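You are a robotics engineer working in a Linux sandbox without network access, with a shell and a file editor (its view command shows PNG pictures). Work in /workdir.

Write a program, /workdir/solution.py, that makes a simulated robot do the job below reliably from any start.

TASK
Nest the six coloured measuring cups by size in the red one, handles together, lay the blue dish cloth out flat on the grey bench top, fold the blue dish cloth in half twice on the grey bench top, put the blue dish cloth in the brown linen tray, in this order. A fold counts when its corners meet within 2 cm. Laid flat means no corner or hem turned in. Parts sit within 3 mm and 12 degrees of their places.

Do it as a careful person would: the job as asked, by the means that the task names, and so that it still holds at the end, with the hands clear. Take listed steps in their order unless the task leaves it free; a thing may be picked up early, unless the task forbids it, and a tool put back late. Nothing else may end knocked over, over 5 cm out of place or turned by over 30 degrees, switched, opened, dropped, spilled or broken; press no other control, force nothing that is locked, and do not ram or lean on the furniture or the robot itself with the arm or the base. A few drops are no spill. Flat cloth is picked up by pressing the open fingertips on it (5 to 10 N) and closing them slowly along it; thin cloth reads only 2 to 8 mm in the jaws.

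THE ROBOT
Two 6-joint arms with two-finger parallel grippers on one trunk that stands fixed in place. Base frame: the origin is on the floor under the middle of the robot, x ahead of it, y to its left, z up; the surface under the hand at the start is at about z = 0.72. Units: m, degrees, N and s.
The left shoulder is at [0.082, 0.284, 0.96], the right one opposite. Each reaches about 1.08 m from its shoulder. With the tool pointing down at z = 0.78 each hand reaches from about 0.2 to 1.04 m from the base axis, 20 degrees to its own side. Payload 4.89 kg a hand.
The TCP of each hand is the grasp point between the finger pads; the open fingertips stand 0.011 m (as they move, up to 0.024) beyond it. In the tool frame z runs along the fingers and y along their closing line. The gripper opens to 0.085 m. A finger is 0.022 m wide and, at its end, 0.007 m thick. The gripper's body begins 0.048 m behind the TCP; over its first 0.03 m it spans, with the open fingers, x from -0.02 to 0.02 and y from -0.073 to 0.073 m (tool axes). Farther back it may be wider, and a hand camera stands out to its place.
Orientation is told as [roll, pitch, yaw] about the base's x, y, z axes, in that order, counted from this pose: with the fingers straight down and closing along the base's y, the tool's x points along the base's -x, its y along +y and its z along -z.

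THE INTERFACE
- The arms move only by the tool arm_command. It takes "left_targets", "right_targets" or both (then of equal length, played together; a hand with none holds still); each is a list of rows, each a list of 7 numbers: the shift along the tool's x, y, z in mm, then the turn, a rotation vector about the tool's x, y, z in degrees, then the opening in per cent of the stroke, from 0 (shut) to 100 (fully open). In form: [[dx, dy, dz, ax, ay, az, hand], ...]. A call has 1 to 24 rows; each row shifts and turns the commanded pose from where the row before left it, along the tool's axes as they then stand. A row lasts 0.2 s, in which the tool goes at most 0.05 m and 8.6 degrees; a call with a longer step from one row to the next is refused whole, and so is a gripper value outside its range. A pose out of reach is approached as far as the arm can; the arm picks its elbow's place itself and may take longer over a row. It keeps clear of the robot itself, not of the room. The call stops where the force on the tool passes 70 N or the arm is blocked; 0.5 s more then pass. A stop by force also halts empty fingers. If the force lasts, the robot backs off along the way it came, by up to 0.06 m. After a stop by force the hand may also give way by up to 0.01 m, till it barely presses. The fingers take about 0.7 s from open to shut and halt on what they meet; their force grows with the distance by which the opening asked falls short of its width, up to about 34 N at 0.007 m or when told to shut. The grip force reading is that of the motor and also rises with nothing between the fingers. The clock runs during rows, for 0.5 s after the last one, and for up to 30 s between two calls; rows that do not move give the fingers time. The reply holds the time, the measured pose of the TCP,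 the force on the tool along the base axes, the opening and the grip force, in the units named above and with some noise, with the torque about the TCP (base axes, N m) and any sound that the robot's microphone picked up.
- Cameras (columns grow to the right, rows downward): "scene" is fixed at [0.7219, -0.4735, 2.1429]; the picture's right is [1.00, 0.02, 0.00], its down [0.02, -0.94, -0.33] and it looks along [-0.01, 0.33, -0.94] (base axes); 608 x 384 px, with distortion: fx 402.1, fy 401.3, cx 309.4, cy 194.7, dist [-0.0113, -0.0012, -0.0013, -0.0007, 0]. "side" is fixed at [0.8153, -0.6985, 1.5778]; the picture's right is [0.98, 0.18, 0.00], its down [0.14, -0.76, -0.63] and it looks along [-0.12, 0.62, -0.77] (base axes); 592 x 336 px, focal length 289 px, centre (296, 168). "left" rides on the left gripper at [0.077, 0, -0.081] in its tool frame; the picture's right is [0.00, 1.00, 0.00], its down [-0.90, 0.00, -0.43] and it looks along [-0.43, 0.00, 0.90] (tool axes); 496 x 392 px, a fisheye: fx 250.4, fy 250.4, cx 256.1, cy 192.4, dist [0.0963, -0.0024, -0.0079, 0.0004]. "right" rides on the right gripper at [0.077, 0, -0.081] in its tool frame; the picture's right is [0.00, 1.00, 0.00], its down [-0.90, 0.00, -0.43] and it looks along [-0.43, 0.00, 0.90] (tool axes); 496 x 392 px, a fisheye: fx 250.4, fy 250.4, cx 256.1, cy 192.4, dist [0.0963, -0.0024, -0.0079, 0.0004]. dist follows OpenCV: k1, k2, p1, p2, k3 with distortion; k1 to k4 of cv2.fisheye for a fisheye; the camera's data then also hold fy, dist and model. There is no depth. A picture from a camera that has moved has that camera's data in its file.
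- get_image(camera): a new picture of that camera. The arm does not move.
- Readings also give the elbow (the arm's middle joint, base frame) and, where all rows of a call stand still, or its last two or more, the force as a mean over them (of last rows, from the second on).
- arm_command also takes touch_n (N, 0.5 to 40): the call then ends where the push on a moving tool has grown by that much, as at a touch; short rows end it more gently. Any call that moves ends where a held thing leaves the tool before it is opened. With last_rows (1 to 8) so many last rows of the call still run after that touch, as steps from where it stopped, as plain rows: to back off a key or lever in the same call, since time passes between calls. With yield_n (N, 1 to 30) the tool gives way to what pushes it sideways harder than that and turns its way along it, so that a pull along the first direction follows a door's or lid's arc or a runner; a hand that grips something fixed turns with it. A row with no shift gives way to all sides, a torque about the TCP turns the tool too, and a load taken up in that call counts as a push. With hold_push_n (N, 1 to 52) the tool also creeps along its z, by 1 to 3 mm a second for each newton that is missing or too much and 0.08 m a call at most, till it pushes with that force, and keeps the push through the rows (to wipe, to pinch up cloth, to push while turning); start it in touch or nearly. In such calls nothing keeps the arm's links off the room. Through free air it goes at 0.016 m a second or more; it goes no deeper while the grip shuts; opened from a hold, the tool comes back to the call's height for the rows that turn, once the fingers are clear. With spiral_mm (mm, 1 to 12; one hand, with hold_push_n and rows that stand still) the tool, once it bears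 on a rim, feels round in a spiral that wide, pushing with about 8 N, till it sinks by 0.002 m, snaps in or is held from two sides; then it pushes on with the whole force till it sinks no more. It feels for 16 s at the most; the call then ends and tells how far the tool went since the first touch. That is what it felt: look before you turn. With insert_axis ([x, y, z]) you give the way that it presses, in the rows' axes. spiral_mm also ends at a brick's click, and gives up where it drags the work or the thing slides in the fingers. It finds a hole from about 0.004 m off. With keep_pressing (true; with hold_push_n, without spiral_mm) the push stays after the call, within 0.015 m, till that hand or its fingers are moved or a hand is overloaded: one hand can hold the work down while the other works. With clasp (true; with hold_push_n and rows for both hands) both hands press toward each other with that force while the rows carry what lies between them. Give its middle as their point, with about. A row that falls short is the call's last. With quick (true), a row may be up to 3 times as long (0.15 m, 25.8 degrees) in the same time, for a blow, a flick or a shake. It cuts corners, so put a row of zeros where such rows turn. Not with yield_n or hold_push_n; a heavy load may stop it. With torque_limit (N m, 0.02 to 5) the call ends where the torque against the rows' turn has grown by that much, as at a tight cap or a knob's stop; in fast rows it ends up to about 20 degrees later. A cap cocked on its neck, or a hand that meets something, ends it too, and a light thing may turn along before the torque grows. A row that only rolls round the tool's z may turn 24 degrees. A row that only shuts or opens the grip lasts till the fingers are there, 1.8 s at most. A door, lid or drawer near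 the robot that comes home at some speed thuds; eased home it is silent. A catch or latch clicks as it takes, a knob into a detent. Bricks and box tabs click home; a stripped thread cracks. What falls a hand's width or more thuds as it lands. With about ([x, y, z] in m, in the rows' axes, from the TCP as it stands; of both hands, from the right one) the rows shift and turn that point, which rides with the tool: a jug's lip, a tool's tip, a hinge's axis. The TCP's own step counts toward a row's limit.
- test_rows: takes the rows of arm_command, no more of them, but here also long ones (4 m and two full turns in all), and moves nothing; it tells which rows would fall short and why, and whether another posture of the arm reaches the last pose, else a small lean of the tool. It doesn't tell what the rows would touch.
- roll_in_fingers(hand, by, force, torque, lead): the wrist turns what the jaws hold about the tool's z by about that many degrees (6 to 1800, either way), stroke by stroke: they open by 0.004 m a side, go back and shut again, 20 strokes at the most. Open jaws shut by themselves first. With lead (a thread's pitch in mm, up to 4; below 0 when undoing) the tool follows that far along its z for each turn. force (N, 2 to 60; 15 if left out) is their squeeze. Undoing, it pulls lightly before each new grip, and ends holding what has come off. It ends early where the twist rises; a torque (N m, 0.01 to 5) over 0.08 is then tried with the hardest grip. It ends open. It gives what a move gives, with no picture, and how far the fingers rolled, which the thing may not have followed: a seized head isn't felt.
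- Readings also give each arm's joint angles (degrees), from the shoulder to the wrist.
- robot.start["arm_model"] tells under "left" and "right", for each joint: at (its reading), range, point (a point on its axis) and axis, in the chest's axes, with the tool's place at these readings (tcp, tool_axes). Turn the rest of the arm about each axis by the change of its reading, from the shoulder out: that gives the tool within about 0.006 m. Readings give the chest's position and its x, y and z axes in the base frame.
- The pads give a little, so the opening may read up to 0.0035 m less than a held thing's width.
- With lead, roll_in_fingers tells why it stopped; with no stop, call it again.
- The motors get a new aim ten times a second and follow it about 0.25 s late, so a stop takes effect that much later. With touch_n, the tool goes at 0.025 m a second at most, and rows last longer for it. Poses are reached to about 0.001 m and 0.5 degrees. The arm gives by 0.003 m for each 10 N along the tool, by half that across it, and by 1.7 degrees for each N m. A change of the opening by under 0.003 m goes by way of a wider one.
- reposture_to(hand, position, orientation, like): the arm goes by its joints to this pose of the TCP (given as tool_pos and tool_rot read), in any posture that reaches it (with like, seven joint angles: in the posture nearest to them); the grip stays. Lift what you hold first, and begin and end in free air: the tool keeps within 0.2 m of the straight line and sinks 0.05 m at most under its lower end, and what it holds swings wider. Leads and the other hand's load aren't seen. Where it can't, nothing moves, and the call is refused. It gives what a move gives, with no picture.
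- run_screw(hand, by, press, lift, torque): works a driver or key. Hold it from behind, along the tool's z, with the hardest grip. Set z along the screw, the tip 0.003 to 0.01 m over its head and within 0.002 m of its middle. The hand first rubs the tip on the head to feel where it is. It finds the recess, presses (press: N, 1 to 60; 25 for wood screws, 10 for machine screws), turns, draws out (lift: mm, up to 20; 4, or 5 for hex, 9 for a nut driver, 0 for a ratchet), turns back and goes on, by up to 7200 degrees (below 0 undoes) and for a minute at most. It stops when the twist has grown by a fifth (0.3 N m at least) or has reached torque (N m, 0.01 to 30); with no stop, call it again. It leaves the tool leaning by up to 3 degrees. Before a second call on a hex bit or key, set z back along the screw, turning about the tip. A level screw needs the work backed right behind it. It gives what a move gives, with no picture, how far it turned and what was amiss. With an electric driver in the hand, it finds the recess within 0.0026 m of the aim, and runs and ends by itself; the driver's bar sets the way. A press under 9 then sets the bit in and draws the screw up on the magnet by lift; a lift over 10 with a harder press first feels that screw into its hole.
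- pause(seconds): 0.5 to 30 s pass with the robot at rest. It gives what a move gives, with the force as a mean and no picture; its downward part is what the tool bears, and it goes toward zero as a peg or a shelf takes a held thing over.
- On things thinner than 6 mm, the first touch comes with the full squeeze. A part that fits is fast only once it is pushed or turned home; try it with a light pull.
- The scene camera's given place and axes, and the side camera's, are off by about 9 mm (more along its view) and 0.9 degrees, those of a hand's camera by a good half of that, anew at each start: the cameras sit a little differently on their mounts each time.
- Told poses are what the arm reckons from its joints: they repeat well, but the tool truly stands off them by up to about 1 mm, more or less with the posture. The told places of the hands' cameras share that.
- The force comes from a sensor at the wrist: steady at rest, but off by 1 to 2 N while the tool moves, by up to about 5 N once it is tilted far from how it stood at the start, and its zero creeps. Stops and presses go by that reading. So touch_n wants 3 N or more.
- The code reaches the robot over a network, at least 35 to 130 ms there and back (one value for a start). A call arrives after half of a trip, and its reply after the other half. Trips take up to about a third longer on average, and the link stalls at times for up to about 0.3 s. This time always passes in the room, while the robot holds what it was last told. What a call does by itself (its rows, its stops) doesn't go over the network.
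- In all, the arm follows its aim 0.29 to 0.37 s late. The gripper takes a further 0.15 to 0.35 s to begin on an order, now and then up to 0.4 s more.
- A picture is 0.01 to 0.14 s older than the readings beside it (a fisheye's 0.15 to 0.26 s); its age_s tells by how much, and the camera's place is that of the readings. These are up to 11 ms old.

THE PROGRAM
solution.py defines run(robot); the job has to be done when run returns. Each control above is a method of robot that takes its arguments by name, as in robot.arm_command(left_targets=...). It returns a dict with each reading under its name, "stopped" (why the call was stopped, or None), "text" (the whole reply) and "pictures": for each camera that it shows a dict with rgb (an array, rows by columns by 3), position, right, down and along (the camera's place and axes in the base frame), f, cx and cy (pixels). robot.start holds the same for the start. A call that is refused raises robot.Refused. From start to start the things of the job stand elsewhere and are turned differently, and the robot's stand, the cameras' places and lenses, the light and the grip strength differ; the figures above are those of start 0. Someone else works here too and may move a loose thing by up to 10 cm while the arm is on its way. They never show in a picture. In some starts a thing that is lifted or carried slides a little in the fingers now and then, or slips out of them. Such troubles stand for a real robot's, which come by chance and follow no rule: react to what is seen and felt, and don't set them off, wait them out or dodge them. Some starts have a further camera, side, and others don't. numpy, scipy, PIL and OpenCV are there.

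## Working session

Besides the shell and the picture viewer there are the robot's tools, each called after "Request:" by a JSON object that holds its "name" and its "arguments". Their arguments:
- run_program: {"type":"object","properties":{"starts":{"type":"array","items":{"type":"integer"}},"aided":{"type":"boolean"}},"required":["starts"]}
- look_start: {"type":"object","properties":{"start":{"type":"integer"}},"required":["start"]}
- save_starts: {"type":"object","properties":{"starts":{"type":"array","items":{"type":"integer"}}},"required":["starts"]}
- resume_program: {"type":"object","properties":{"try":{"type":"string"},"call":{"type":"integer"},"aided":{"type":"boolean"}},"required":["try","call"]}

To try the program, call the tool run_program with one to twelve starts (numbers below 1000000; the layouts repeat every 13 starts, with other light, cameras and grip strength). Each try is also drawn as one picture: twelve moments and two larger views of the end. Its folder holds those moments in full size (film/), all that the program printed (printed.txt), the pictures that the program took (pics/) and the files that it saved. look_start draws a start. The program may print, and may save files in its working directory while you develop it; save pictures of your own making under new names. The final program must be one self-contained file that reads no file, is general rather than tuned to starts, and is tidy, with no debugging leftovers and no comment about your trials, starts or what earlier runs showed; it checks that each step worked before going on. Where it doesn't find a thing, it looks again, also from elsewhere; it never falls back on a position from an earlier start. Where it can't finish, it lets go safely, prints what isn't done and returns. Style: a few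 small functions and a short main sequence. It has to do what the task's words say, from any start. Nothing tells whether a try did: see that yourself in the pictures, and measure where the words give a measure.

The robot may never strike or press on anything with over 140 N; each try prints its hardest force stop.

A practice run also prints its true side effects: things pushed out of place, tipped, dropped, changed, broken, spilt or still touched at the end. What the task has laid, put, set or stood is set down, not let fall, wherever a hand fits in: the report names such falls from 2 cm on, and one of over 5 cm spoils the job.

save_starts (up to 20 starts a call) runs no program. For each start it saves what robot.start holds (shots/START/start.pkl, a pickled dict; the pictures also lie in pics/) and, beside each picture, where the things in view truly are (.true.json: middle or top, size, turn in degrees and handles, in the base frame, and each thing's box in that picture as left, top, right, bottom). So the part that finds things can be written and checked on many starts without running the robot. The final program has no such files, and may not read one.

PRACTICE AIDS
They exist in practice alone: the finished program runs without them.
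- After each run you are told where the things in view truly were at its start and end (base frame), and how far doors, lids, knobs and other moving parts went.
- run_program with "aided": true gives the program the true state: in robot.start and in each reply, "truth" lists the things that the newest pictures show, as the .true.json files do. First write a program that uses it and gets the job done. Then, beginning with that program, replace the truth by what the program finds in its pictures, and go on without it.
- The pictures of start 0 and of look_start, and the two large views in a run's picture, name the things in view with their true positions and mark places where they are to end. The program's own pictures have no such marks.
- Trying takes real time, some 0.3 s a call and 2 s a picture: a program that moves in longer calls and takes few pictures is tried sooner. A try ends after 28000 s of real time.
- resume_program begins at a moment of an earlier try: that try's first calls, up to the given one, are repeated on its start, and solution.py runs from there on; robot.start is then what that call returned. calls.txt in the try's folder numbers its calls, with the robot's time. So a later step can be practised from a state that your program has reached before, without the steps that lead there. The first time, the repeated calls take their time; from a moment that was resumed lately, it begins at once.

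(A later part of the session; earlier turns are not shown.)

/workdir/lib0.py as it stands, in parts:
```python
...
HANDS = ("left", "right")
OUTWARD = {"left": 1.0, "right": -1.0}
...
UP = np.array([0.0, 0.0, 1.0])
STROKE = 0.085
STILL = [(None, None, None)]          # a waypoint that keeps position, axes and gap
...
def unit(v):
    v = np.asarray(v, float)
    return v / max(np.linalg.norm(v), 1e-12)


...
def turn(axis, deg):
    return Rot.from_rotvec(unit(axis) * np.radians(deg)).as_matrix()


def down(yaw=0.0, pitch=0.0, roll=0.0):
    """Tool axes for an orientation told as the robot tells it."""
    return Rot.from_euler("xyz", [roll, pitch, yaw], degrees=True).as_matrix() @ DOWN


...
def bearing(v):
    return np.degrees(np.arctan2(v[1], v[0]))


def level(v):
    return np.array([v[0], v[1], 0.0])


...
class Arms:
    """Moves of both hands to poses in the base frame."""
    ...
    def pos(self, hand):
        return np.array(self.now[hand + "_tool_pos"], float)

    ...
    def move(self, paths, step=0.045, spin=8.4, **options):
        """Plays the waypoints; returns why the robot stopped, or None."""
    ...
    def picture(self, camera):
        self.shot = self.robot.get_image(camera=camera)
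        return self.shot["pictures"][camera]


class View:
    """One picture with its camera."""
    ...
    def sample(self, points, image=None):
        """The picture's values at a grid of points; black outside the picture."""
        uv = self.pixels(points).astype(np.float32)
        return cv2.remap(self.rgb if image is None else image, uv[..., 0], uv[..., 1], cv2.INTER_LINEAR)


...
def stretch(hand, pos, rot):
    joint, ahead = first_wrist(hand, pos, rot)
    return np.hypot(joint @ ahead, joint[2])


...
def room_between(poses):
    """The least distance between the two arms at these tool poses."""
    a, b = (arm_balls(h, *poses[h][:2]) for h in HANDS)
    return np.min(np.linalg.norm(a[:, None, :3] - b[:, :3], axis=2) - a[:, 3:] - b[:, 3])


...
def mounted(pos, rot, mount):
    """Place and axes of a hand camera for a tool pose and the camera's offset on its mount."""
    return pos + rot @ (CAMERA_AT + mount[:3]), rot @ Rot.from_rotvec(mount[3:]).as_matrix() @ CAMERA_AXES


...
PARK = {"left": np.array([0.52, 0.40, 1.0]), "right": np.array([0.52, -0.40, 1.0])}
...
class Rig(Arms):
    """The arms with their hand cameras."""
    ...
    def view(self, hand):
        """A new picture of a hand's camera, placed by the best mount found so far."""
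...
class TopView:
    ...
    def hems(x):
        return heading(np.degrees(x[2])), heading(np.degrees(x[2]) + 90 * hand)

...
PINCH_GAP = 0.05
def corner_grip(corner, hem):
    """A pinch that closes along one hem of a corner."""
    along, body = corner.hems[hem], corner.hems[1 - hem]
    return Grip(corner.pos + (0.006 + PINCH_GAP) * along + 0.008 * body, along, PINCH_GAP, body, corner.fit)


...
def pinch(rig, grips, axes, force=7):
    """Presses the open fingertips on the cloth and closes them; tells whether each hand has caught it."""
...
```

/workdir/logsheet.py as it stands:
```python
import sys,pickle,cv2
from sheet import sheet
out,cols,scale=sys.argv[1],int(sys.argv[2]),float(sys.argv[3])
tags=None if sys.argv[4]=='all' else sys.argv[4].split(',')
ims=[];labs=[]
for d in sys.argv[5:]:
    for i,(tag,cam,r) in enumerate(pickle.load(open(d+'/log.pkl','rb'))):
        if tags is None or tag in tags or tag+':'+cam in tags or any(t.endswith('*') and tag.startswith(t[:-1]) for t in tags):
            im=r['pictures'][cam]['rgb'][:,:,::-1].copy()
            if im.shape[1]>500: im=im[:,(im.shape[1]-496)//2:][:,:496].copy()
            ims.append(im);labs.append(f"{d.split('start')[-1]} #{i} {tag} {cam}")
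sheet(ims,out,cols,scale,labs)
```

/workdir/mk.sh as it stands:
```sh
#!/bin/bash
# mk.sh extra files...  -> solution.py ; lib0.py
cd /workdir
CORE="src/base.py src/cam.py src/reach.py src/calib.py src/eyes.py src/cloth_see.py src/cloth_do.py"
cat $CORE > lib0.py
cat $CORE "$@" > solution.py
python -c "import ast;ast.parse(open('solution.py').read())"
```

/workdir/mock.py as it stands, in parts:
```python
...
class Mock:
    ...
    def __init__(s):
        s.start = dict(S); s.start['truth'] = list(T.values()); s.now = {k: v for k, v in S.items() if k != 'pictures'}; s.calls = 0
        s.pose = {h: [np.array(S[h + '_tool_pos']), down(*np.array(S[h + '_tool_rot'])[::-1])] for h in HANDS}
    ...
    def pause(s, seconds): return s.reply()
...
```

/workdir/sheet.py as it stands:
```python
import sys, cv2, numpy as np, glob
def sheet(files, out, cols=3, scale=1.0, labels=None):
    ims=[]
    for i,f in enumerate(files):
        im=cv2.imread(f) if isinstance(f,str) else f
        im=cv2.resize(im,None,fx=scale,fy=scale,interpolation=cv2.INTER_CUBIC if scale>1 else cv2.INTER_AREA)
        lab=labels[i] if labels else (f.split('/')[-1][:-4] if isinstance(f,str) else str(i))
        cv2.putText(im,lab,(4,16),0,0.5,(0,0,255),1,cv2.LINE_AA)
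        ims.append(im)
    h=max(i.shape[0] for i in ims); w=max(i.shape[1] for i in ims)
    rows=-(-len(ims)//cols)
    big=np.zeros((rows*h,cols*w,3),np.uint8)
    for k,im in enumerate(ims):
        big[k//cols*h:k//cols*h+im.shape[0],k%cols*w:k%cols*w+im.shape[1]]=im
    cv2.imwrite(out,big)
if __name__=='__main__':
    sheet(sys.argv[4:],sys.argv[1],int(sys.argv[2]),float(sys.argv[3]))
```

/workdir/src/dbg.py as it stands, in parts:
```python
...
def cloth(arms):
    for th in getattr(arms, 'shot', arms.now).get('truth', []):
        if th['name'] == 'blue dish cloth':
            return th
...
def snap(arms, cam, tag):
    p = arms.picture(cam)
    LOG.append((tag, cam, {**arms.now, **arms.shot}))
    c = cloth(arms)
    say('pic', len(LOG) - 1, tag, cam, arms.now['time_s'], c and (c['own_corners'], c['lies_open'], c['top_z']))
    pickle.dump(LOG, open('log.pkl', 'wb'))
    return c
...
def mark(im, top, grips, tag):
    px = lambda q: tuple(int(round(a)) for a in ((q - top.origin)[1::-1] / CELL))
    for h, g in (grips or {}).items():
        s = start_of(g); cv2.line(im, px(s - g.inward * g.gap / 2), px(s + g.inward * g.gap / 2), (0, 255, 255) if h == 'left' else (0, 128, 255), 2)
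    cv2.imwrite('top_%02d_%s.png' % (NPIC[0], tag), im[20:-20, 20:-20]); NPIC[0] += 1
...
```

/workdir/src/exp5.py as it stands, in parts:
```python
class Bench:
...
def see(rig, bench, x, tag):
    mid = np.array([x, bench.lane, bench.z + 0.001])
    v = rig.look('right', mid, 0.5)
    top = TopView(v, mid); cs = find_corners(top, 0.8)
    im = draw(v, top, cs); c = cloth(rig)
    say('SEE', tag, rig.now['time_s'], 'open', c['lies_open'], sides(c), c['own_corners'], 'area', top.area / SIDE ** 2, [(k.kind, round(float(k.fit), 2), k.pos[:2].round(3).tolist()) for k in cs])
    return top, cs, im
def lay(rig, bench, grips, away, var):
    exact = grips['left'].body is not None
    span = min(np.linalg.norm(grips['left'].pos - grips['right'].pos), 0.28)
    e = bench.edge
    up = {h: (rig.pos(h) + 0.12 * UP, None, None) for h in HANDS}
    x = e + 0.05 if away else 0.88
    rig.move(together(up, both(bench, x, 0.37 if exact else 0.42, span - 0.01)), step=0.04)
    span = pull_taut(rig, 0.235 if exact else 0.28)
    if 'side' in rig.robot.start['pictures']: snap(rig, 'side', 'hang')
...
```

View /workdir/view/a.png

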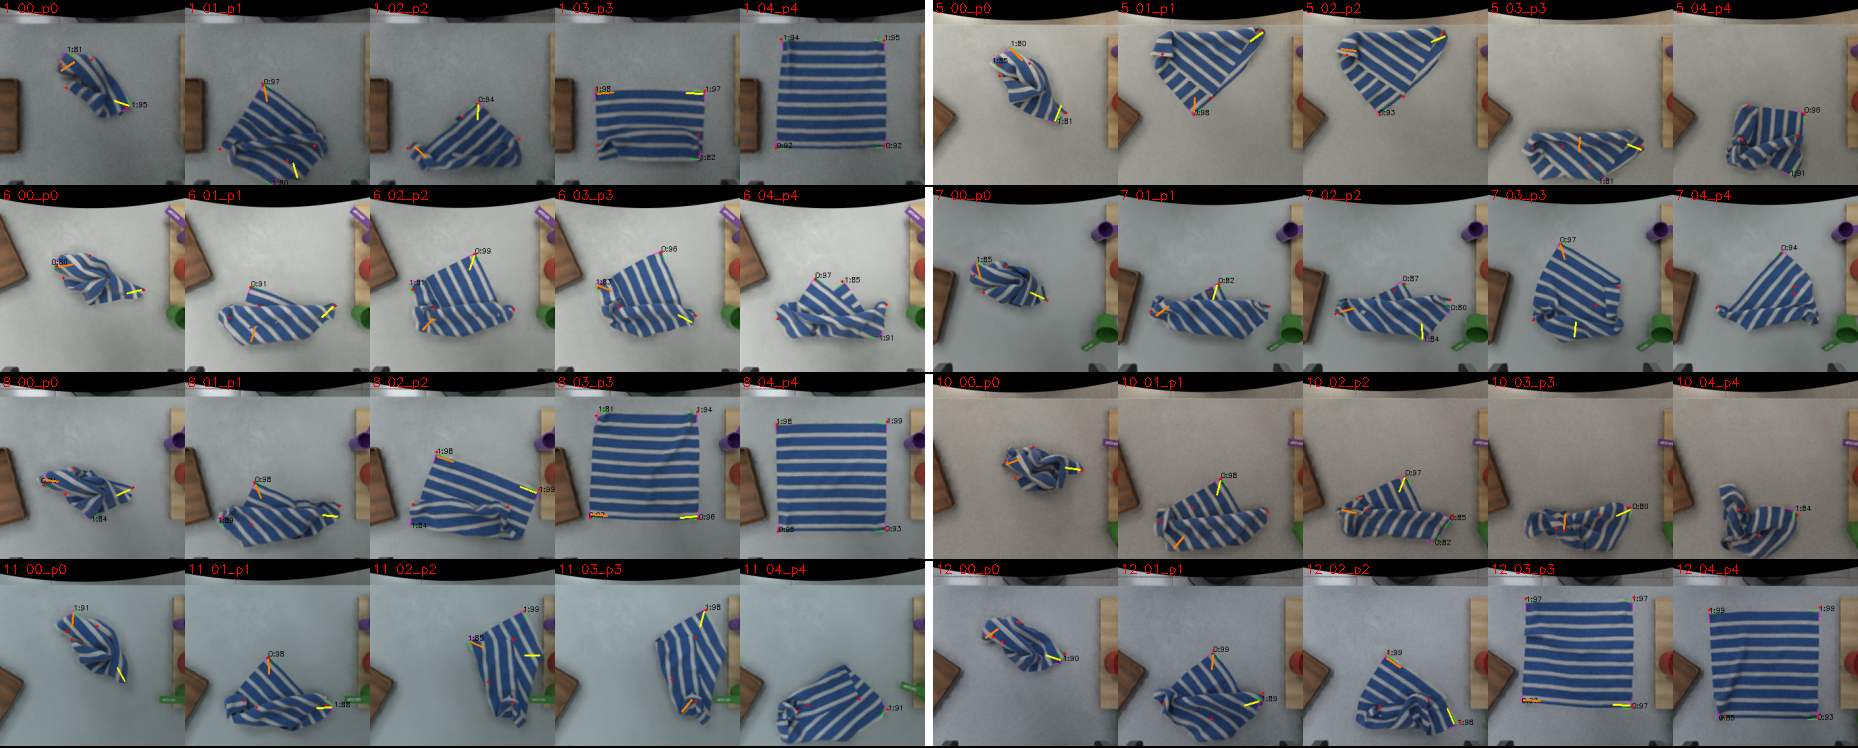

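```bash
cd /workdir
cat > zoom.py <<'EOF'
"""zoom.py OUT COLS SCALE run:idx[:x,y,reach] ... rectified pictures of logged views"""
import sys,pickle
from lib0 import *
from sheet import sheet
def logged(run,idx):
    tag,cam,r=pickle.load(open('runs/'+run+'/log.pkl','rb'))[idx]
    v=View(r['pictures'][cam])
    if 'mount' in r:
        ro=r[cam+'_tool_rot']; v.pos,v.axes=mounted(np.array(r[cam+'_tool_pos']),down(ro[2],ro[1],ro[0]),r['mount'][0])
    return v,r
if __name__=='__main__':
    ims=[];labs=[]
    for a in sys.argv[4:]:
        p=a.split(':'); v,r=logged(p[0],int(p[1]))
        c=[t for t in r.get('truth',[]) if t['name']=='blue dish cloth']
        x,y,R=map(float,p[2].split(',')) if len(p)>2 else (*c[0]['centre'][:2],0.21)
        g=np.stack(np.meshgrid(np.arange(x-R,x+R,R/210),np.arange(y-R,y+R,R/210),indexing='ij'),-1)
        im=v.sample(np.dstack([g,np.full(g.shape[:2],0.721)]))[:,:,::-1].copy()
        for k in (c[0]['own_corners'] if c else []): cv2.circle(im,(int((k[1]-y+R)*210/R),int((k[0]-x+R)*210/R)),3,(0,0,255),1)
        ims.append(im);labs.append(a)
    sheet(ims,sys.argv[1],int(sys.argv[2]),float(sys.argv[3]),labs)
EOF
python - <<'EOF'
import pickle
for n in (1,8,12): print([(t,c) for t,c,r in pickle.load(open(f'/workdir/runs/008_start{n}/log.pkl','rb'))])
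EOF
grep -h -E '^pinch' runs/008_start{5,6,7,10,11}/out.txt | sed -E 's/\[[^]]*\]//g' | cut -c1-110; grep -h '!!' runs/008_start*/out.txt | cut -c1-170
```

```text
[('view', 'right'), ('hang', 'side'), ('view', 'right'), ('hang', 'side'), ('view', 'right'), ('hang', 'side'), ('view', 'right'), ('hang', 'side'), ('view', 'right')]
[('view', 'right'), ('hang', 'side'), ('view', 'right'), ('hang', 'side'), ('view', 'right'), ('hang', 'side'), ('view', 'right'), ('hang', 'side'), ('view', 'right')]
[('view', 'right'), ('hang', 'side'), ('view', 'right'), ('hang', 'side'), ('view', 'right'), ('hang', 'side'), ('view', 'right'), ('hang', 'side'), ('view', 'right')]
pinch {'left': (0.0029, , ), 'right': (0.0024, , )} 11.2 None
pinch {'left': (0.0048, , ), 'right': (0.0, , )} 45.1 None
pinch {'left': (0.0032, , ), 'right': (0.0084, , )} 63.5 None
pinch {'left': (0.0024, , ), 'right': (0.0019, , )} 89.3 None
pinch {'left': (0.0036, , ), 'right': (0.0081, , )} 14.7 None
pinch {'left': (0.0036, , ), 'right': (0.0021, , )} 41.9 None
pinch {'left': (0.0, , ), 'right': (0.0068, , )} 72.8 None
pinch {'left': (0.0031, , ), 'right': (0.0029, , )} 87.7 None
pinch {'left': (0.0064, , ), 'right': (0.0053, , )} 17.1 None
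pinch {'left': (0.0, , ), 'right': (0.0053, , )} 45.9 None
pinch {'left': (0.0032, , ), 'right': (0.0071, , )} 70.9 None
pinch {'left': (0.006, , ), 'right': (0.0021, , )} 102.7 None
pinch {'left': (0.0072, , ), 'right': (0.01, , )} 16.5 None
pinch {'left': (0.002, , ), 'right': (0.0048, , )} 50.4 None
pinch {'left': (0.0024, , ), 'right': (0.004, , )} 80.0 None
pinch {'left': (0.0024, , ), 'right': (0.008, , )} 111.2 None
pinch {'left': (0.006, , ), 'right': (0.0024, , )} 17.7 None
pinch {'left': (0.006, , ), 'right': (0.0012, , )} 51.9 None
pinch {'left': (0.0, , ), 'right': (0.0032, , )} 82.4 None
pinch {'left': (0.0024, , ), 'right': (0.0064, , )} 101.8 None
!!SHORT left 55.6 [0.594, 0.0273, 1.164] [0.5964, 0.0301, 1.159] stopped in row 14 (right hand): the held thing left the tool; the commanded pose is now the measured one 
!!SHORT right 55.6 [0.594, -0.1719, 1.164] [0.5951, -0.1719, 1.1586] stopped in row 14 (right hand): the held thing left the tool; the commanded pose is now the measured 
!!SHORT left 76.1 [0.7505, 0.1397, 0.7493] [0.7525, 0.1384, 0.7662] None time_s: 76.1|left_tool_pos: [0.7525, 0.1384, 0.7662]|left_tool_rot: [2.4, -1.6, 1.0]|left_force: 
```

```bash
cd /workdir && python zoom.py view/a.png 3 1.2 008_start1:8 008_start8:6 008_start8:8 008_start12:6 008_start12:8 008_start6:4; python logsheet.py view/b.png 4 0.9 hang runs/008_start{1,8,12}; python - <<'EOF'
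import pickle
r=pickle.load(open('/workdir/runs/008_start11/log.pkl','rb'))
print([(t,c,x['time_s']) for t,c,x in r])
EOF
```

```text
[('view', 'right', 2.9), ('hang', 'side', 24.3), ('view', 'right', 38.2), ('hang', 'side', 59.2), ('view', 'right', 71.8), ('view', 'right', 88.1), ('hang', 'side', 108.3), ('view', 'right', 122.4)]
```

View /workdir/view/a.png

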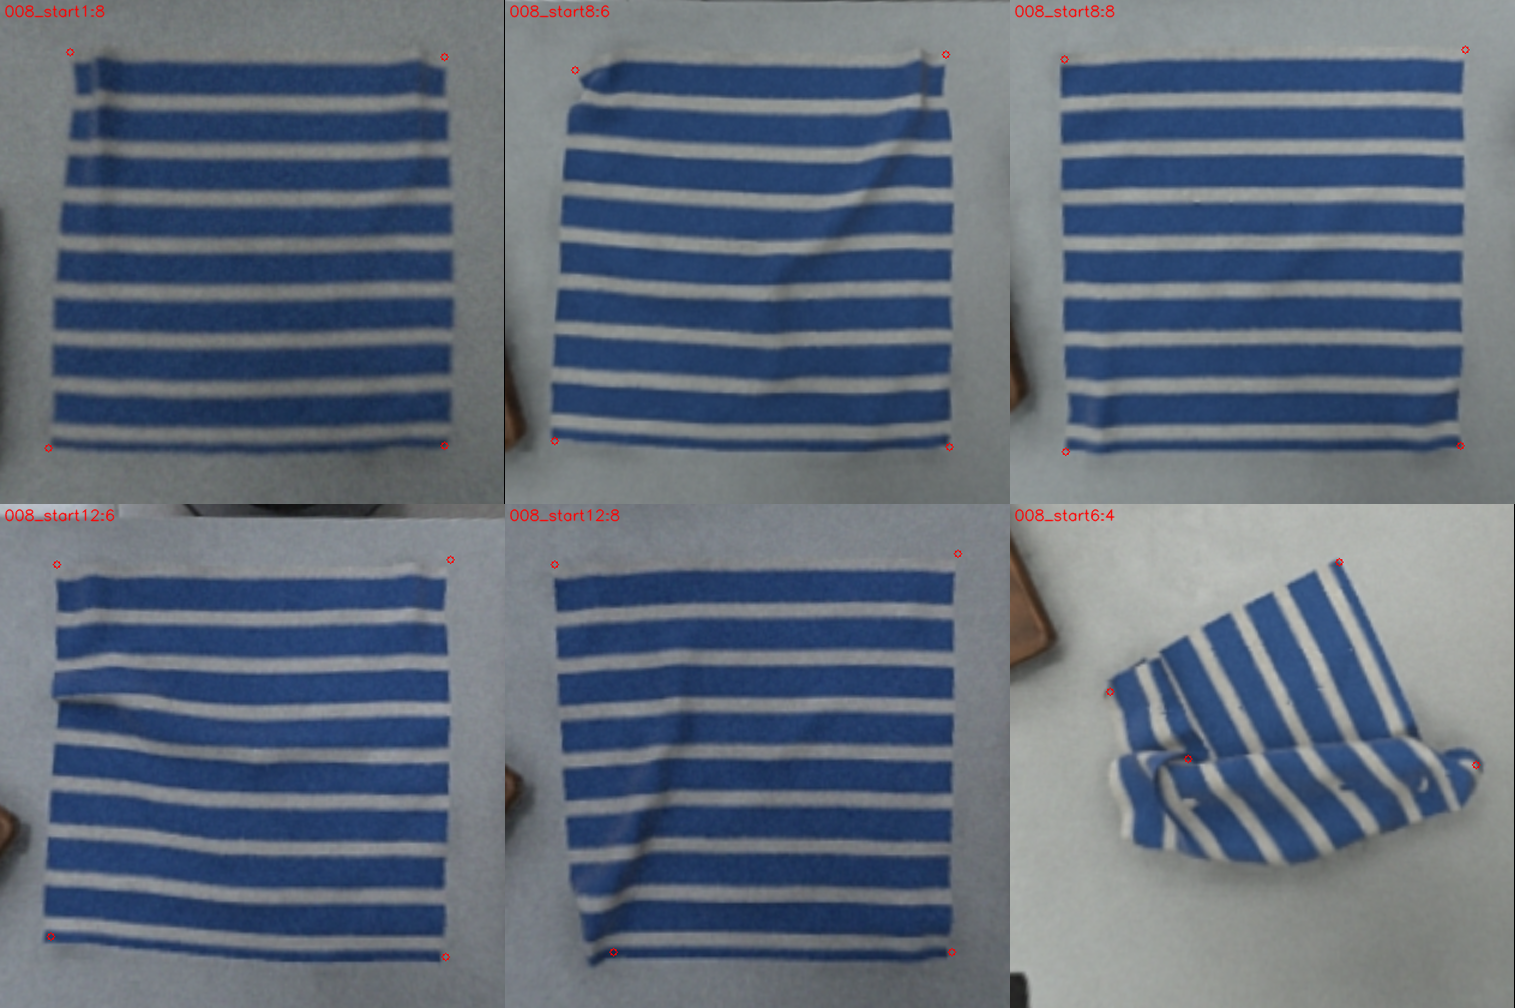

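View /workdir/view/b.png

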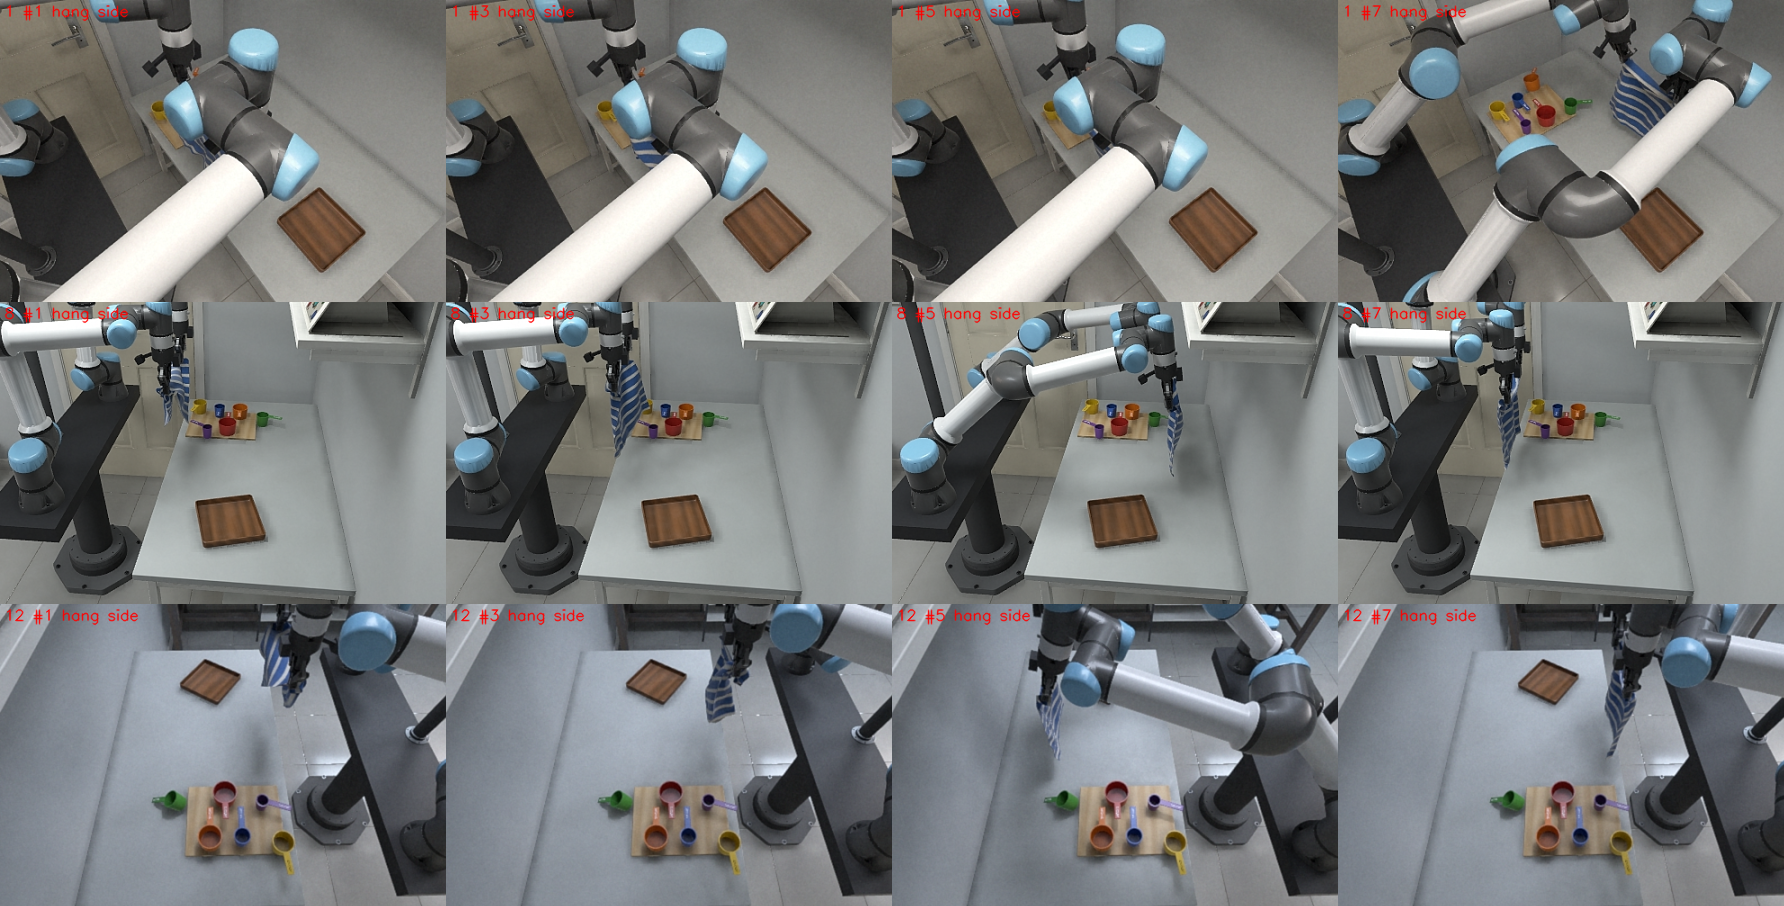

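```bash
cd /workdir && python - <<'EOF'
s=open('src/exp5.py').read()
head=s[:s.index("def lay(")]
open('src/exph.py','w').write(head+'''
def fresh(robot):
    robot.start = {**robot.start, **robot.pause(seconds=0.5)}
    rig = Rig.__new__(Rig); Arms.__init__(rig, robot)
    rig.mount = {h: (np.zeros(6), 9) for h in HANDS}
    rig.move({h: [(PARK[h], down(), STROKE)] + STILL * 2 for h in HANDS})
    for h in HANDS:
        rig.view(h); robot.start['truth'] = robot.start.get('truth', []) + rig.shot['truth']
    rig.picture('scene'); robot.start['truth'] += rig.shot['truth']
    return rig
def own(rig):
    return np.array(cloth(rig)['own_corners'])
''')
EOF
cat > src/exp6.py <<'EOF'
def flip(rig, grips, goals, pitch, peak, low=0.005):
    paths = {}
    for h, g in grips.items():
        u = unit(level(goals[h] - g.pos)); r0 = rig.rot(h); axis = np.cross(UP, g.body)
        a = rig.pos(h) + 0.024 * r0[:, 2] - 0.011 * r0[:, 0]; b = goals[h] + low * UP
        paths[h] = []
        for t in np.linspace(0, 1, 13)[1:]:
            rot = turn(axis, pitch * min(1.15 * t, 1)) @ r0
            e = a + (b - a) * (0.5 * t + 0.25 - 0.25 * np.cos(np.pi * t)) + peak * np.sin(np.pi * t) * UP
            paths[h].append((e - 0.024 * rot[:, 2] + 0.011 * rot[:, 0], rot, None))
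    return rig.move(paths)
def run(robot):
    rig = fresh(robot); bench = Bench(rig)
    top, cs, im = see(rig, bench, 0.68, 'flat')
    cs = sorted(cs[:4], key=lambda c: -c.pos[0]); far = sorted(cs[:2], key=lambda c: -c.pos[1]); near = sorted(cs[2:], key=lambda c: -c.pos[1])
    grips = {h: corner_grip(c, int(abs(c.hems[1][1]) > 0.7)) for h, c in zip(HANDS, far)}
    goals = {h: c.pos + (0.006 + PINCH_GAP) * grips[h].inward - 0.019 * grips[h].body for h, c in zip(HANDS, near)}
    mark(im, top, grips, 'flat')
    axes = {h: down(bearing(g.body)) for h, g in grips.items()}
    rig.move({h: [(PARK[h], down(90 * OUTWARD[h]), None)] for h in HANDS})
    pinch(rig, grips, axes)
    flip(rig, grips, goals, 65, 0.12)
    rig.move({h: STILL * 2 for h in HANDS})
    snap(rig, 'side', 'down'); snap(rig, 'left', 'down'); snap(rig, 'right', 'down')
    rig.move({h: [(rig.pos(h) - g.inward * 0.02 * i / 4, None, 0.045 * i / 4) for i in range(1, 5)] + STILL for h, g in grips.items()})
    snap(rig, 'left', 'open'); snap(rig, 'right', 'open')
    rig.move({h: [(rig.pos(h) + 0.045 * g.body + 0.005 * UP, None, None), (rig.pos(h) + 0.05 * g.body + 0.1 * UP, None, None)] for h, g in grips.items()}, step=0.02)
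    snap(rig, 'left', 'back'); snap(rig, 'right', 'back')
    top, cs, im = see(rig, bench, 0.62, 'fold'); mark(im, top, None, 'fold')
EOF
./mk.sh src/dbg.py src/exph.py src/exp6.py; python mock.py 8 flat | tail; tail -2 runs/008_start8/calls.txt
```

```text
calls 12 time 29
41 120.4 s arm_command
42 120.5 s get_image
```

Request:
{"name": "resume_program", "arguments": {"try": "008_start8", "call": 42, "aided": true}}

```text
start 8: the program ran to its end; ended at 150 s after 23 calls; force stops 0; side effects: none; picture: runs/009_start8/film.png
truly, at the start (base frame, m): orange nesting cup middle [0.727, 0.342, 0.76], turned -90.0 degrees; yellow nesting cup middle [0.509, 0.376, 0.76], turned -108.0 degrees; green nesting cup middle [0.874, 0.315, 0.748], turned -17.0 degrees; blue nesting cup middle [0.623, 0.336, 0.76], turned -90.0 degrees; purple nesting cup middle [0.552, 0.186, 0.76], turned 148.0 degrees; blue dish cloth middle [0.712, -0.09, 0.744], its own corners [[0.659, -0.12, 0.721], [0.708, -0.211, 0.721], [0.734, -0.145, 0.721], [0.715, 0.06, 0.721]], 23% lying open; grey bench top top [0.789, -0.04, 0.72], turned -90.0 degrees; linen tray top [0.728, -0.39, 0.725], turned -75.0 degrees; drying board middle [0.644, 0.295, 0.726], turned -90.0 degrees; red nesting cup middle [0.675, 0.245, 0.76], turned 90.0 degrees; brown linen tray middle [0.728, -0.39, 0.735], turned -75.0 degrees
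truly, at the end (base frame, m): orange nesting cup middle [0.727, 0.342, 0.76], turned -90.0 degrees; yellow nesting cup middle [0.509, 0.376, 0.76], turned -108.0 degrees; green nesting cup middle [0.874, 0.315, 0.748], turned -17.0 degrees; blue nesting cup middle [0.623, 0.336, 0.76], turned -90.0 degrees; purple nesting cup middle [0.552, 0.186, 0.76], turned 148.0 degrees; blue dish cloth middle [0.681, -0.067, 0.722], its own corners [[0.848, -0.23, 0.721], [0.521, -0.231, 0.73], [0.513, 0.102, 0.721], [0.843, 0.098, 0.726]], 100% lying open; grey bench top top [0.789, -0.04, 0.72], turned -90.0 degrees; linen tray top [0.728, -0.39, 0.725], turned -75.0 degrees; drying board middle [0.644, 0.295, 0.726], turned -90.0 degrees; red nesting cup middle [0.675, 0.245, 0.76], turned 90.0 degrees; door lever middle [0.339, 0.772, 1.021], turned to -0.0 degrees (shut 0.0, open 40.0)
truly, parts that move: door lever turns from 0 (shut) to 40 (open) degrees: -0 at the start, -0 to -0 on the way, -0 at the end
```

```bash
cd /workdir && cut -c1-260 runs/009_start8/out.txt; python logsheet.py view/a.png 4 0.9 all runs/009_start8; cat runs/009_start8/calls.txt | tr '\n' ';' | tail -c 700
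```

```text
SEE flat 129.1 open 1.0 [0.328, 0.327, 0.333, 0.33] [[0.848, -0.23, 0.721], [0.521, -0.231, 0.73], [0.513, 0.102, 0.721], [0.843, 0.098, 0.726]] area 0.9774 [(1, 0.99, [0.517, 0.101]), (1, 0.99, [0.52, -0.235]), (0, 0.96, [0.848, -0.227]), (0, 0.94, [0.846, 0.
!!SHORT left 135.5 [0.8385, 0.0657, 0.7483] [0.7804, 0.1265, 0.87] None time_s: 135.5|left_tool_pos: [0.7804, 0.1265, 0.87]|left_tool_rot: [0.1, -0.1, 163.0]|left_force: [-0.2, 0.8, 0.5]|left_torque: [-0.11, -0.03, 0.0]|left_finger_gap: 0.05|left_grip_force: 0
!!SHORT right 135.5 [0.8397, -0.1957, 0.7483] [0.8105, -0.2152, 0.8558] None time_s: 135.5|left_tool_pos: [0.7804, 0.1265, 0.87]|left_tool_rot: [0.1, -0.1, 163.0]|left_force: [-0.2, 0.8, 0.5]|left_torque: [-0.11, -0.03, 0.0]|left_finger_gap: 0.05|left_grip_for
!!SHORT left 136.5 [0.7804, 0.1015, 0.87] [0.7805, 0.1262, 0.8675] None time_s: 136.5|left_tool_pos: [0.7805, 0.1262, 0.8675]|left_tool_rot: [0.1, -0.1, 162.9]|left_force: [0.3, 0.3, 0.8]|left_torque: [-0.03, 0.04, 0.02]|left_finger_gap: 0.05|left_grip_force: 
!!SHORT right 136.5 [0.81, -0.1902, 0.8558] [0.8106, -0.2152, 0.8556] None time_s: 136.5|left_tool_pos: [0.7805, 0.1262, 0.8675]|left_tool_rot: [0.1, -0.1, 162.9]|left_force: [0.3, 0.3, 0.8]|left_torque: [-0.03, 0.04, 0.02]|left_finger_gap: 0.05|left_grip_forc
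pinch {'left': (0.05, [0.7805, 0.1262, 0.8675], [0.3, 0.3, 0.8]), 'right': (0.05, [0.8106, -0.2152, 0.8556], [-0.4, -0.3, 0.1])} 136.5 None
!!SHORT left 138.3 [0.5188, 0.0422, 0.7457] [0.7602, 0.1223, 0.9011] None time_s: 138.3|left_tool_pos: [0.7602, 0.1223, 0.9011]|left_tool_rot: [-2.1, 8.0, 162.1]|left_force: [0.7, 0.7, -0.1]|left_torque: [-0.09, 0.07, -0.02]|left_finger_gap: 0.0|left_grip_forc
!!SHORT right 138.3 [0.5213, -0.1773, 0.746] [0.7884, -0.2147, 0.8903] None time_s: 138.3|left_tool_pos: [0.7602, 0.1223, 0.9011]|left_tool_rot: [-2.1, 8.0, 162.1]|left_force: [0.7, 0.7, -0.1]|left_torque: [-0.09, 0.07, -0.02]|left_finger_gap: 0.0|left_grip_fo
pic 3 down side 139.5 ([[0.848, -0.23, 0.721], [0.521, -0.231, 0.73], [0.513, 0.102, 0.721], [0.843, 0.098, 0.726]], 1.0, 0.733)
pic 4 down left 139.5 ([[0.848, -0.23, 0.721], [0.521, -0.231, 0.73], [0.513, 0.102, 0.721], [0.843, 0.098, 0.726]], 1.0, 0.733)
pic 5 down right 139.5 ([[0.848, -0.23, 0.721], [0.521, -0.231, 0.73], [0.513, 0.102, 0.721], [0.843, 0.098, 0.726]], 1.0, 0.733)
pic 6 open left 141.7 ([[0.848, -0.23, 0.721], [0.521, -0.231, 0.73], [0.513, 0.102, 0.721], [0.843, 0.098, 0.726]], 1.0, 0.733)
pic 7 open right 141.7 ([[0.848, -0.23, 0.721], [0.521, -0.231, 0.73], [0.513, 0.102, 0.721], [0.843, 0.098, 0.726]], 1.0, 0.733)
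pic 8 back left 144.4 ([[0.848, -0.23, 0.721], [0.521, -0.231, 0.73], [0.513, 0.102, 0.721], [0.843, 0.098, 0.726]], 1.0, 0.733)
pic 9 back right 144.4 ([[0.848, -0.23, 0.721], [0.521, -0.231, 0.73], [0.513, 0.102, 0.721], [0.843, 0.098, 0.726]], 1.0, 0.733)
SEE fold 150.1 open 1.0 [0.328, 0.327, 0.333, 0.33] [[0.848, -0.23, 0.721], [0.521, -0.231, 0.73], [0.513, 0.102, 0.721], [0.843, 0.098, 0.726]] area 0.9753 [(1, 0.99, [0.517, 0.101]), (1, 0.99, [0.521, -0.235]), (0, 0.94, [0.849, -0.226]), (0, 0.93, [0.847, 0
 102.4 s arm_command;35 105.8 s arm_command;36 107.4 s arm_command;37 107.5 s get_image;38 113.0 s arm_command;39 115.8 s arm_command;40 117.0 s arm_command;41 120.4 s arm_command;42 120.5 s get_image;43 121.8 s pause;44 125.0 s arm_command;45 125.1 s get_image;46 125.5 s get_image;47 125.9 s get_image;48 129.1 s arm_command;49 129.2 s get_image;50 132.4 s arm_command;51 135.5 s arm_command;52 136.5 s arm_command;53 138.3 s arm_command;54 139.5 s arm_command;55 139.7 s get_image;56 139.8 s get_image;57 139.9 s get_image;58 141.7 s arm_command;59 141.9 s get_image;60 142.0 s get_image;61 144.4 s arm_command;62 144.5 s get_image;63 144.7 s get_image;64 150.1 s arm_command;65 150.2 s get_image;
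```

View /workdir/view/a.png

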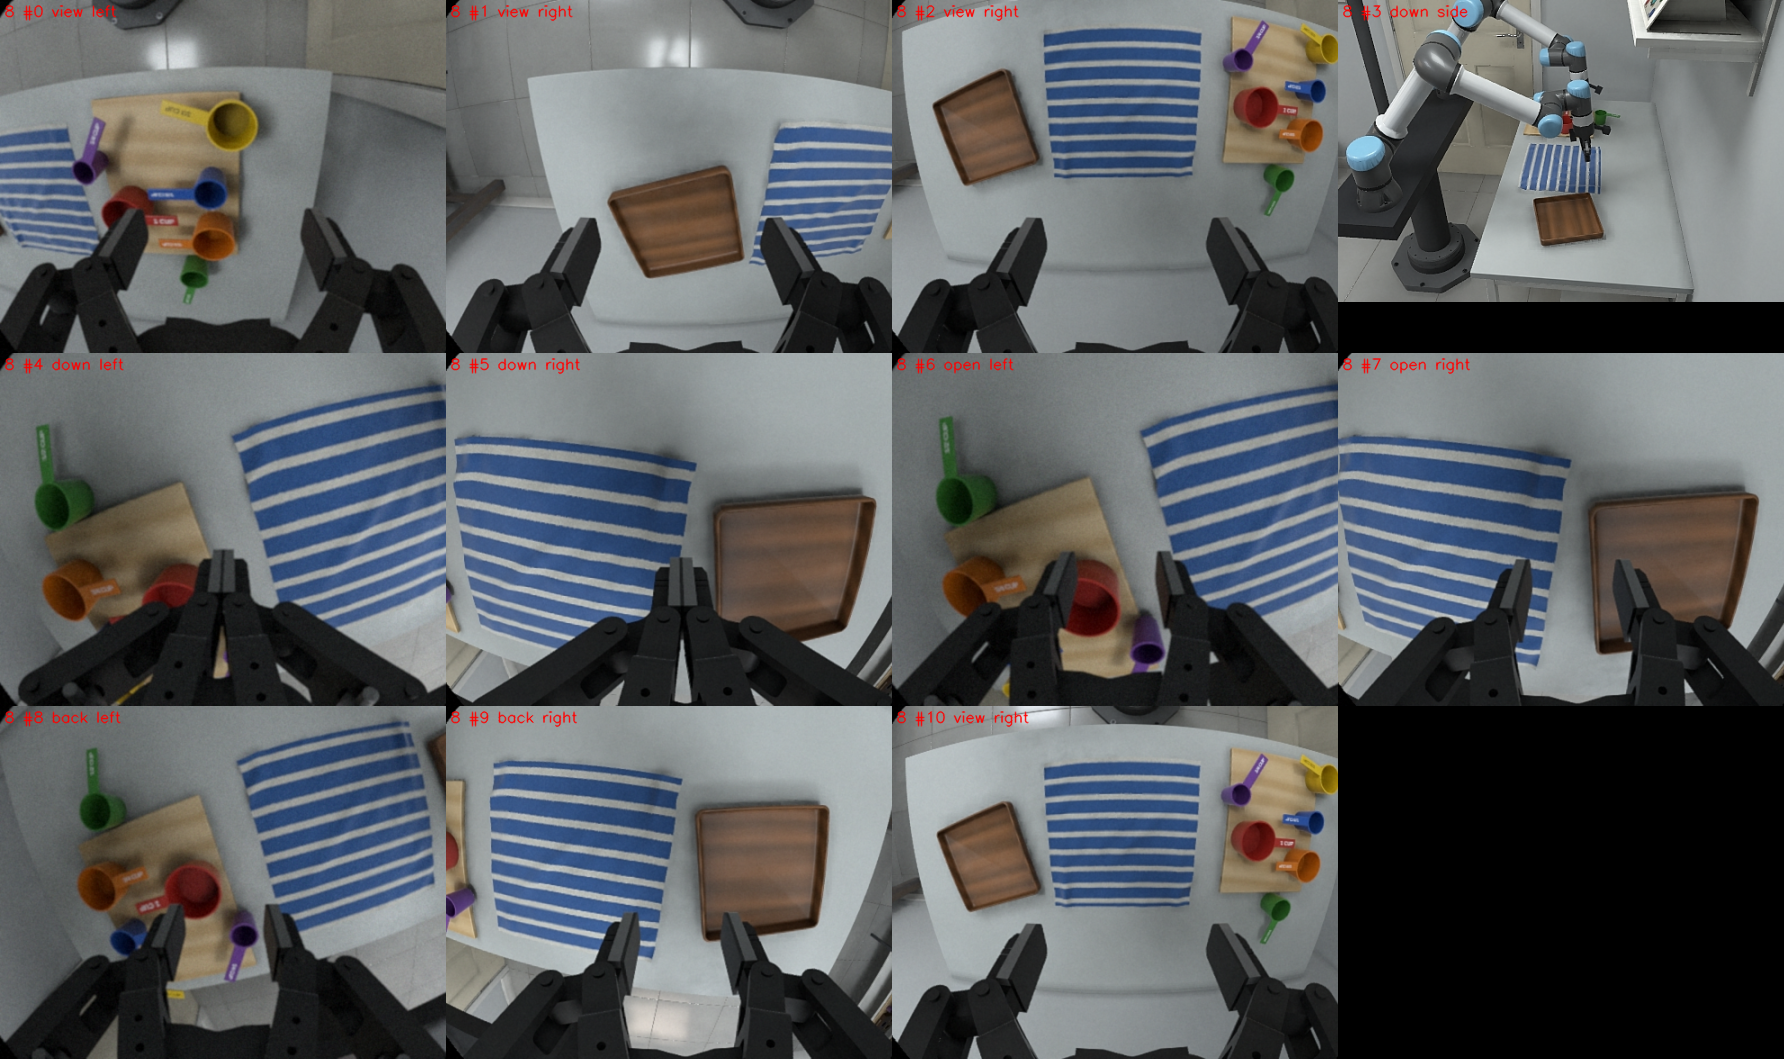

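```bash
cd /workdir && python - <<'EOF'
import pickle
L=pickle.load(open('runs/009_start8/log.pkl','rb'))
r=L[4][2]; print({k:v for k,v in r.items() if k not in('pictures','truth')})
from lib0 import *
P={h:(np.array(r[h+'_tool_pos']),down(*np.array(r[h+'_tool_rot'])[::-1])) for h in HANDS}; print(room_between(P),[stretch(h,*P[h]) for h in HANDS])
EOF
ls runs/009_start8; cat runs/009_start8/printed.txt | head; grep '!!' runs/009_start8/out.txt | head -1
```

```text
{'stopped': None, 'text': 'taken', 'time_s': 139.5, 'left_tool_pos': [0.7602, 0.1223, 0.9011], 'left_tool_rot': [-2.1, 8.0, 162.1], 'left_force': [0.7, 0.6, -0.3], 'left_mean force': [0.59, 0.62, -0.23], 'left_torque': [-0.08, 0.08, 0.0], 'left_finger_gap': 0.0, 'left_grip_force': 29.8, 'left_joint angles': [13.4, 38.2, 0.0, 77.2, 123.5, 91.5, 175.5], 'left_elbow': [0.314, 0.353, 1.294], 'right_tool_pos': [0.7884, -0.2147, 0.8903], 'right_tool_rot': [1.1, 7.9, -169.6], 'right_force': [0.5, -0.3, -0.5], 'right_mean force': [0.21, -0.02, -0.34], 'right_torque': [0.06, 0.06, -0.02], 'right_finger_gap': 0.0, 'right_grip_force': 28.5, 'right_joint angles': [5.7, 38.3, 0.0, 78.7, 124.9, 90.5, 175.3], 'right_elbow': [0.321, -0.3869, 1.294], "left joints allow a turn about the tool's z of": [350.0, 0.0], "right joints allow a turn about the tool's z of": [0.0, -350.0], 'chest position': [0.0001, 0.0, 0.96], 'chest axes': [[1.0, 0.0, 0.0], [0.0, 1.0, 0.0], [0.0, 0.0, 1.0]], 'taken': ''}
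0.20177322675109355 [np.float64(0.6388565153464911), np.float64(0.6321766971927346)]
calls.txt
film
film.png
log.pkl
out.txt
pics
printed.txt
solution.py
top_00_flat.png
top_01_fold.png
!!SHORT left 135.5 [0.8385, 0.0657, 0.7483] [0.7804, 0.1265, 0.87] None time_s: 135.5|left_tool_pos: [0.7804, 0.1265, 0.87]|left_tool_rot: [0.1, -0.1, 163.0]|left_force: [-0.2, 0.8, 0.5]|left_torque: [-0.11, -0.03, 0.0]|left_finger_gap: 0.05|left_grip_force: 0.0|left_join
```

```bash
cd /workdir && python - <<'EOF'
import pickle,numpy as np
s=pickle.load(open('shots/8/start.pkl','rb'))
for h in ('left','right'):
    m=s['arm_model'][h]
    if isinstance(m,dict):
        for k,v in m.items():
            if k=='joints':
                for j in v: print(h,j)
            else: print(h,k,v)
EOF
```

```text
left at [-13.44, 16.98, 0.0, 84.46, 101.45, 90.0, -13.46]
left range [[-170.0, 170.0], [-95.0, 112.0], [0.0, 0.0], [2.0, 164.0], [-66.0, 273.0], [-170.0, 170.0], [-175.0, 175.0]]
left point [[0.06, 0.42, 0.0], [0.0921, 0.2858, 0.0], [0.0921, 0.2858, 0.0], [0.1823, 0.442, 0.4065], [0.556, 0.5313, 0.3287], [0.5855, 0.4078, 0.3287], [0.6828, 0.4311, 0.2287]]
left axis [[0.0, 0.0, -1.0], [-0.2324, 0.9726, 0.0], [0.0, 0.0, 0.0], [-0.2324, 0.9726, 0.0], [0.2324, -0.9726, 0.0], [0.9726, 0.2324, 0.0001], [-0.0001, 0.0, 1.0]]
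left slides [False, False, False, False, False, False, False]
left tcp [0.6828, 0.4311, 0.0867]
left tool_axes [[-1.0, 0.0003, -0.0001], [0.0003, 1.0, 0.0], [0.0001, 0.0, -1.0]]
right at [13.29, 11.54, 0.0, 95.62, 107.23, 89.94, 13.23]
right range [[-170.0, 170.0], [-95.0, 112.0], [0.0, 0.0], [2.0, 164.0], [-66.0, 273.0], [-170.0, 170.0], [-175.0, 175.0]]
right point [[0.06, -0.42, 0.0], [0.0283, -0.2857, 0.0], [0.0283, -0.2857, 0.0], [0.1411, -0.3936, 0.4164], [0.5057, -0.3076, 0.3007], [0.4765, -0.184, 0.3007], [0.5739, -0.1609, 0.2008]]
right axis [[0.0, 0.0, 1.0], [-0.2298, 0.9732, 0.0], [0.0, 0.0, 0.0], [-0.2298, 0.9732, 0.0], [0.2298, -0.9732, 0.0], [-0.9732, -0.2298, -0.0011], [0.0009, 0.0013, -1.0]]
right slides [False, False, False, False, False, False, False]
right tcp [0.574, -0.1607, 0.0588]
right tool_axes [[-1.0, -0.001, -0.0009], [-0.001, 1.0, 0.0013], [0.0009, 0.0013, -1.0]]
```

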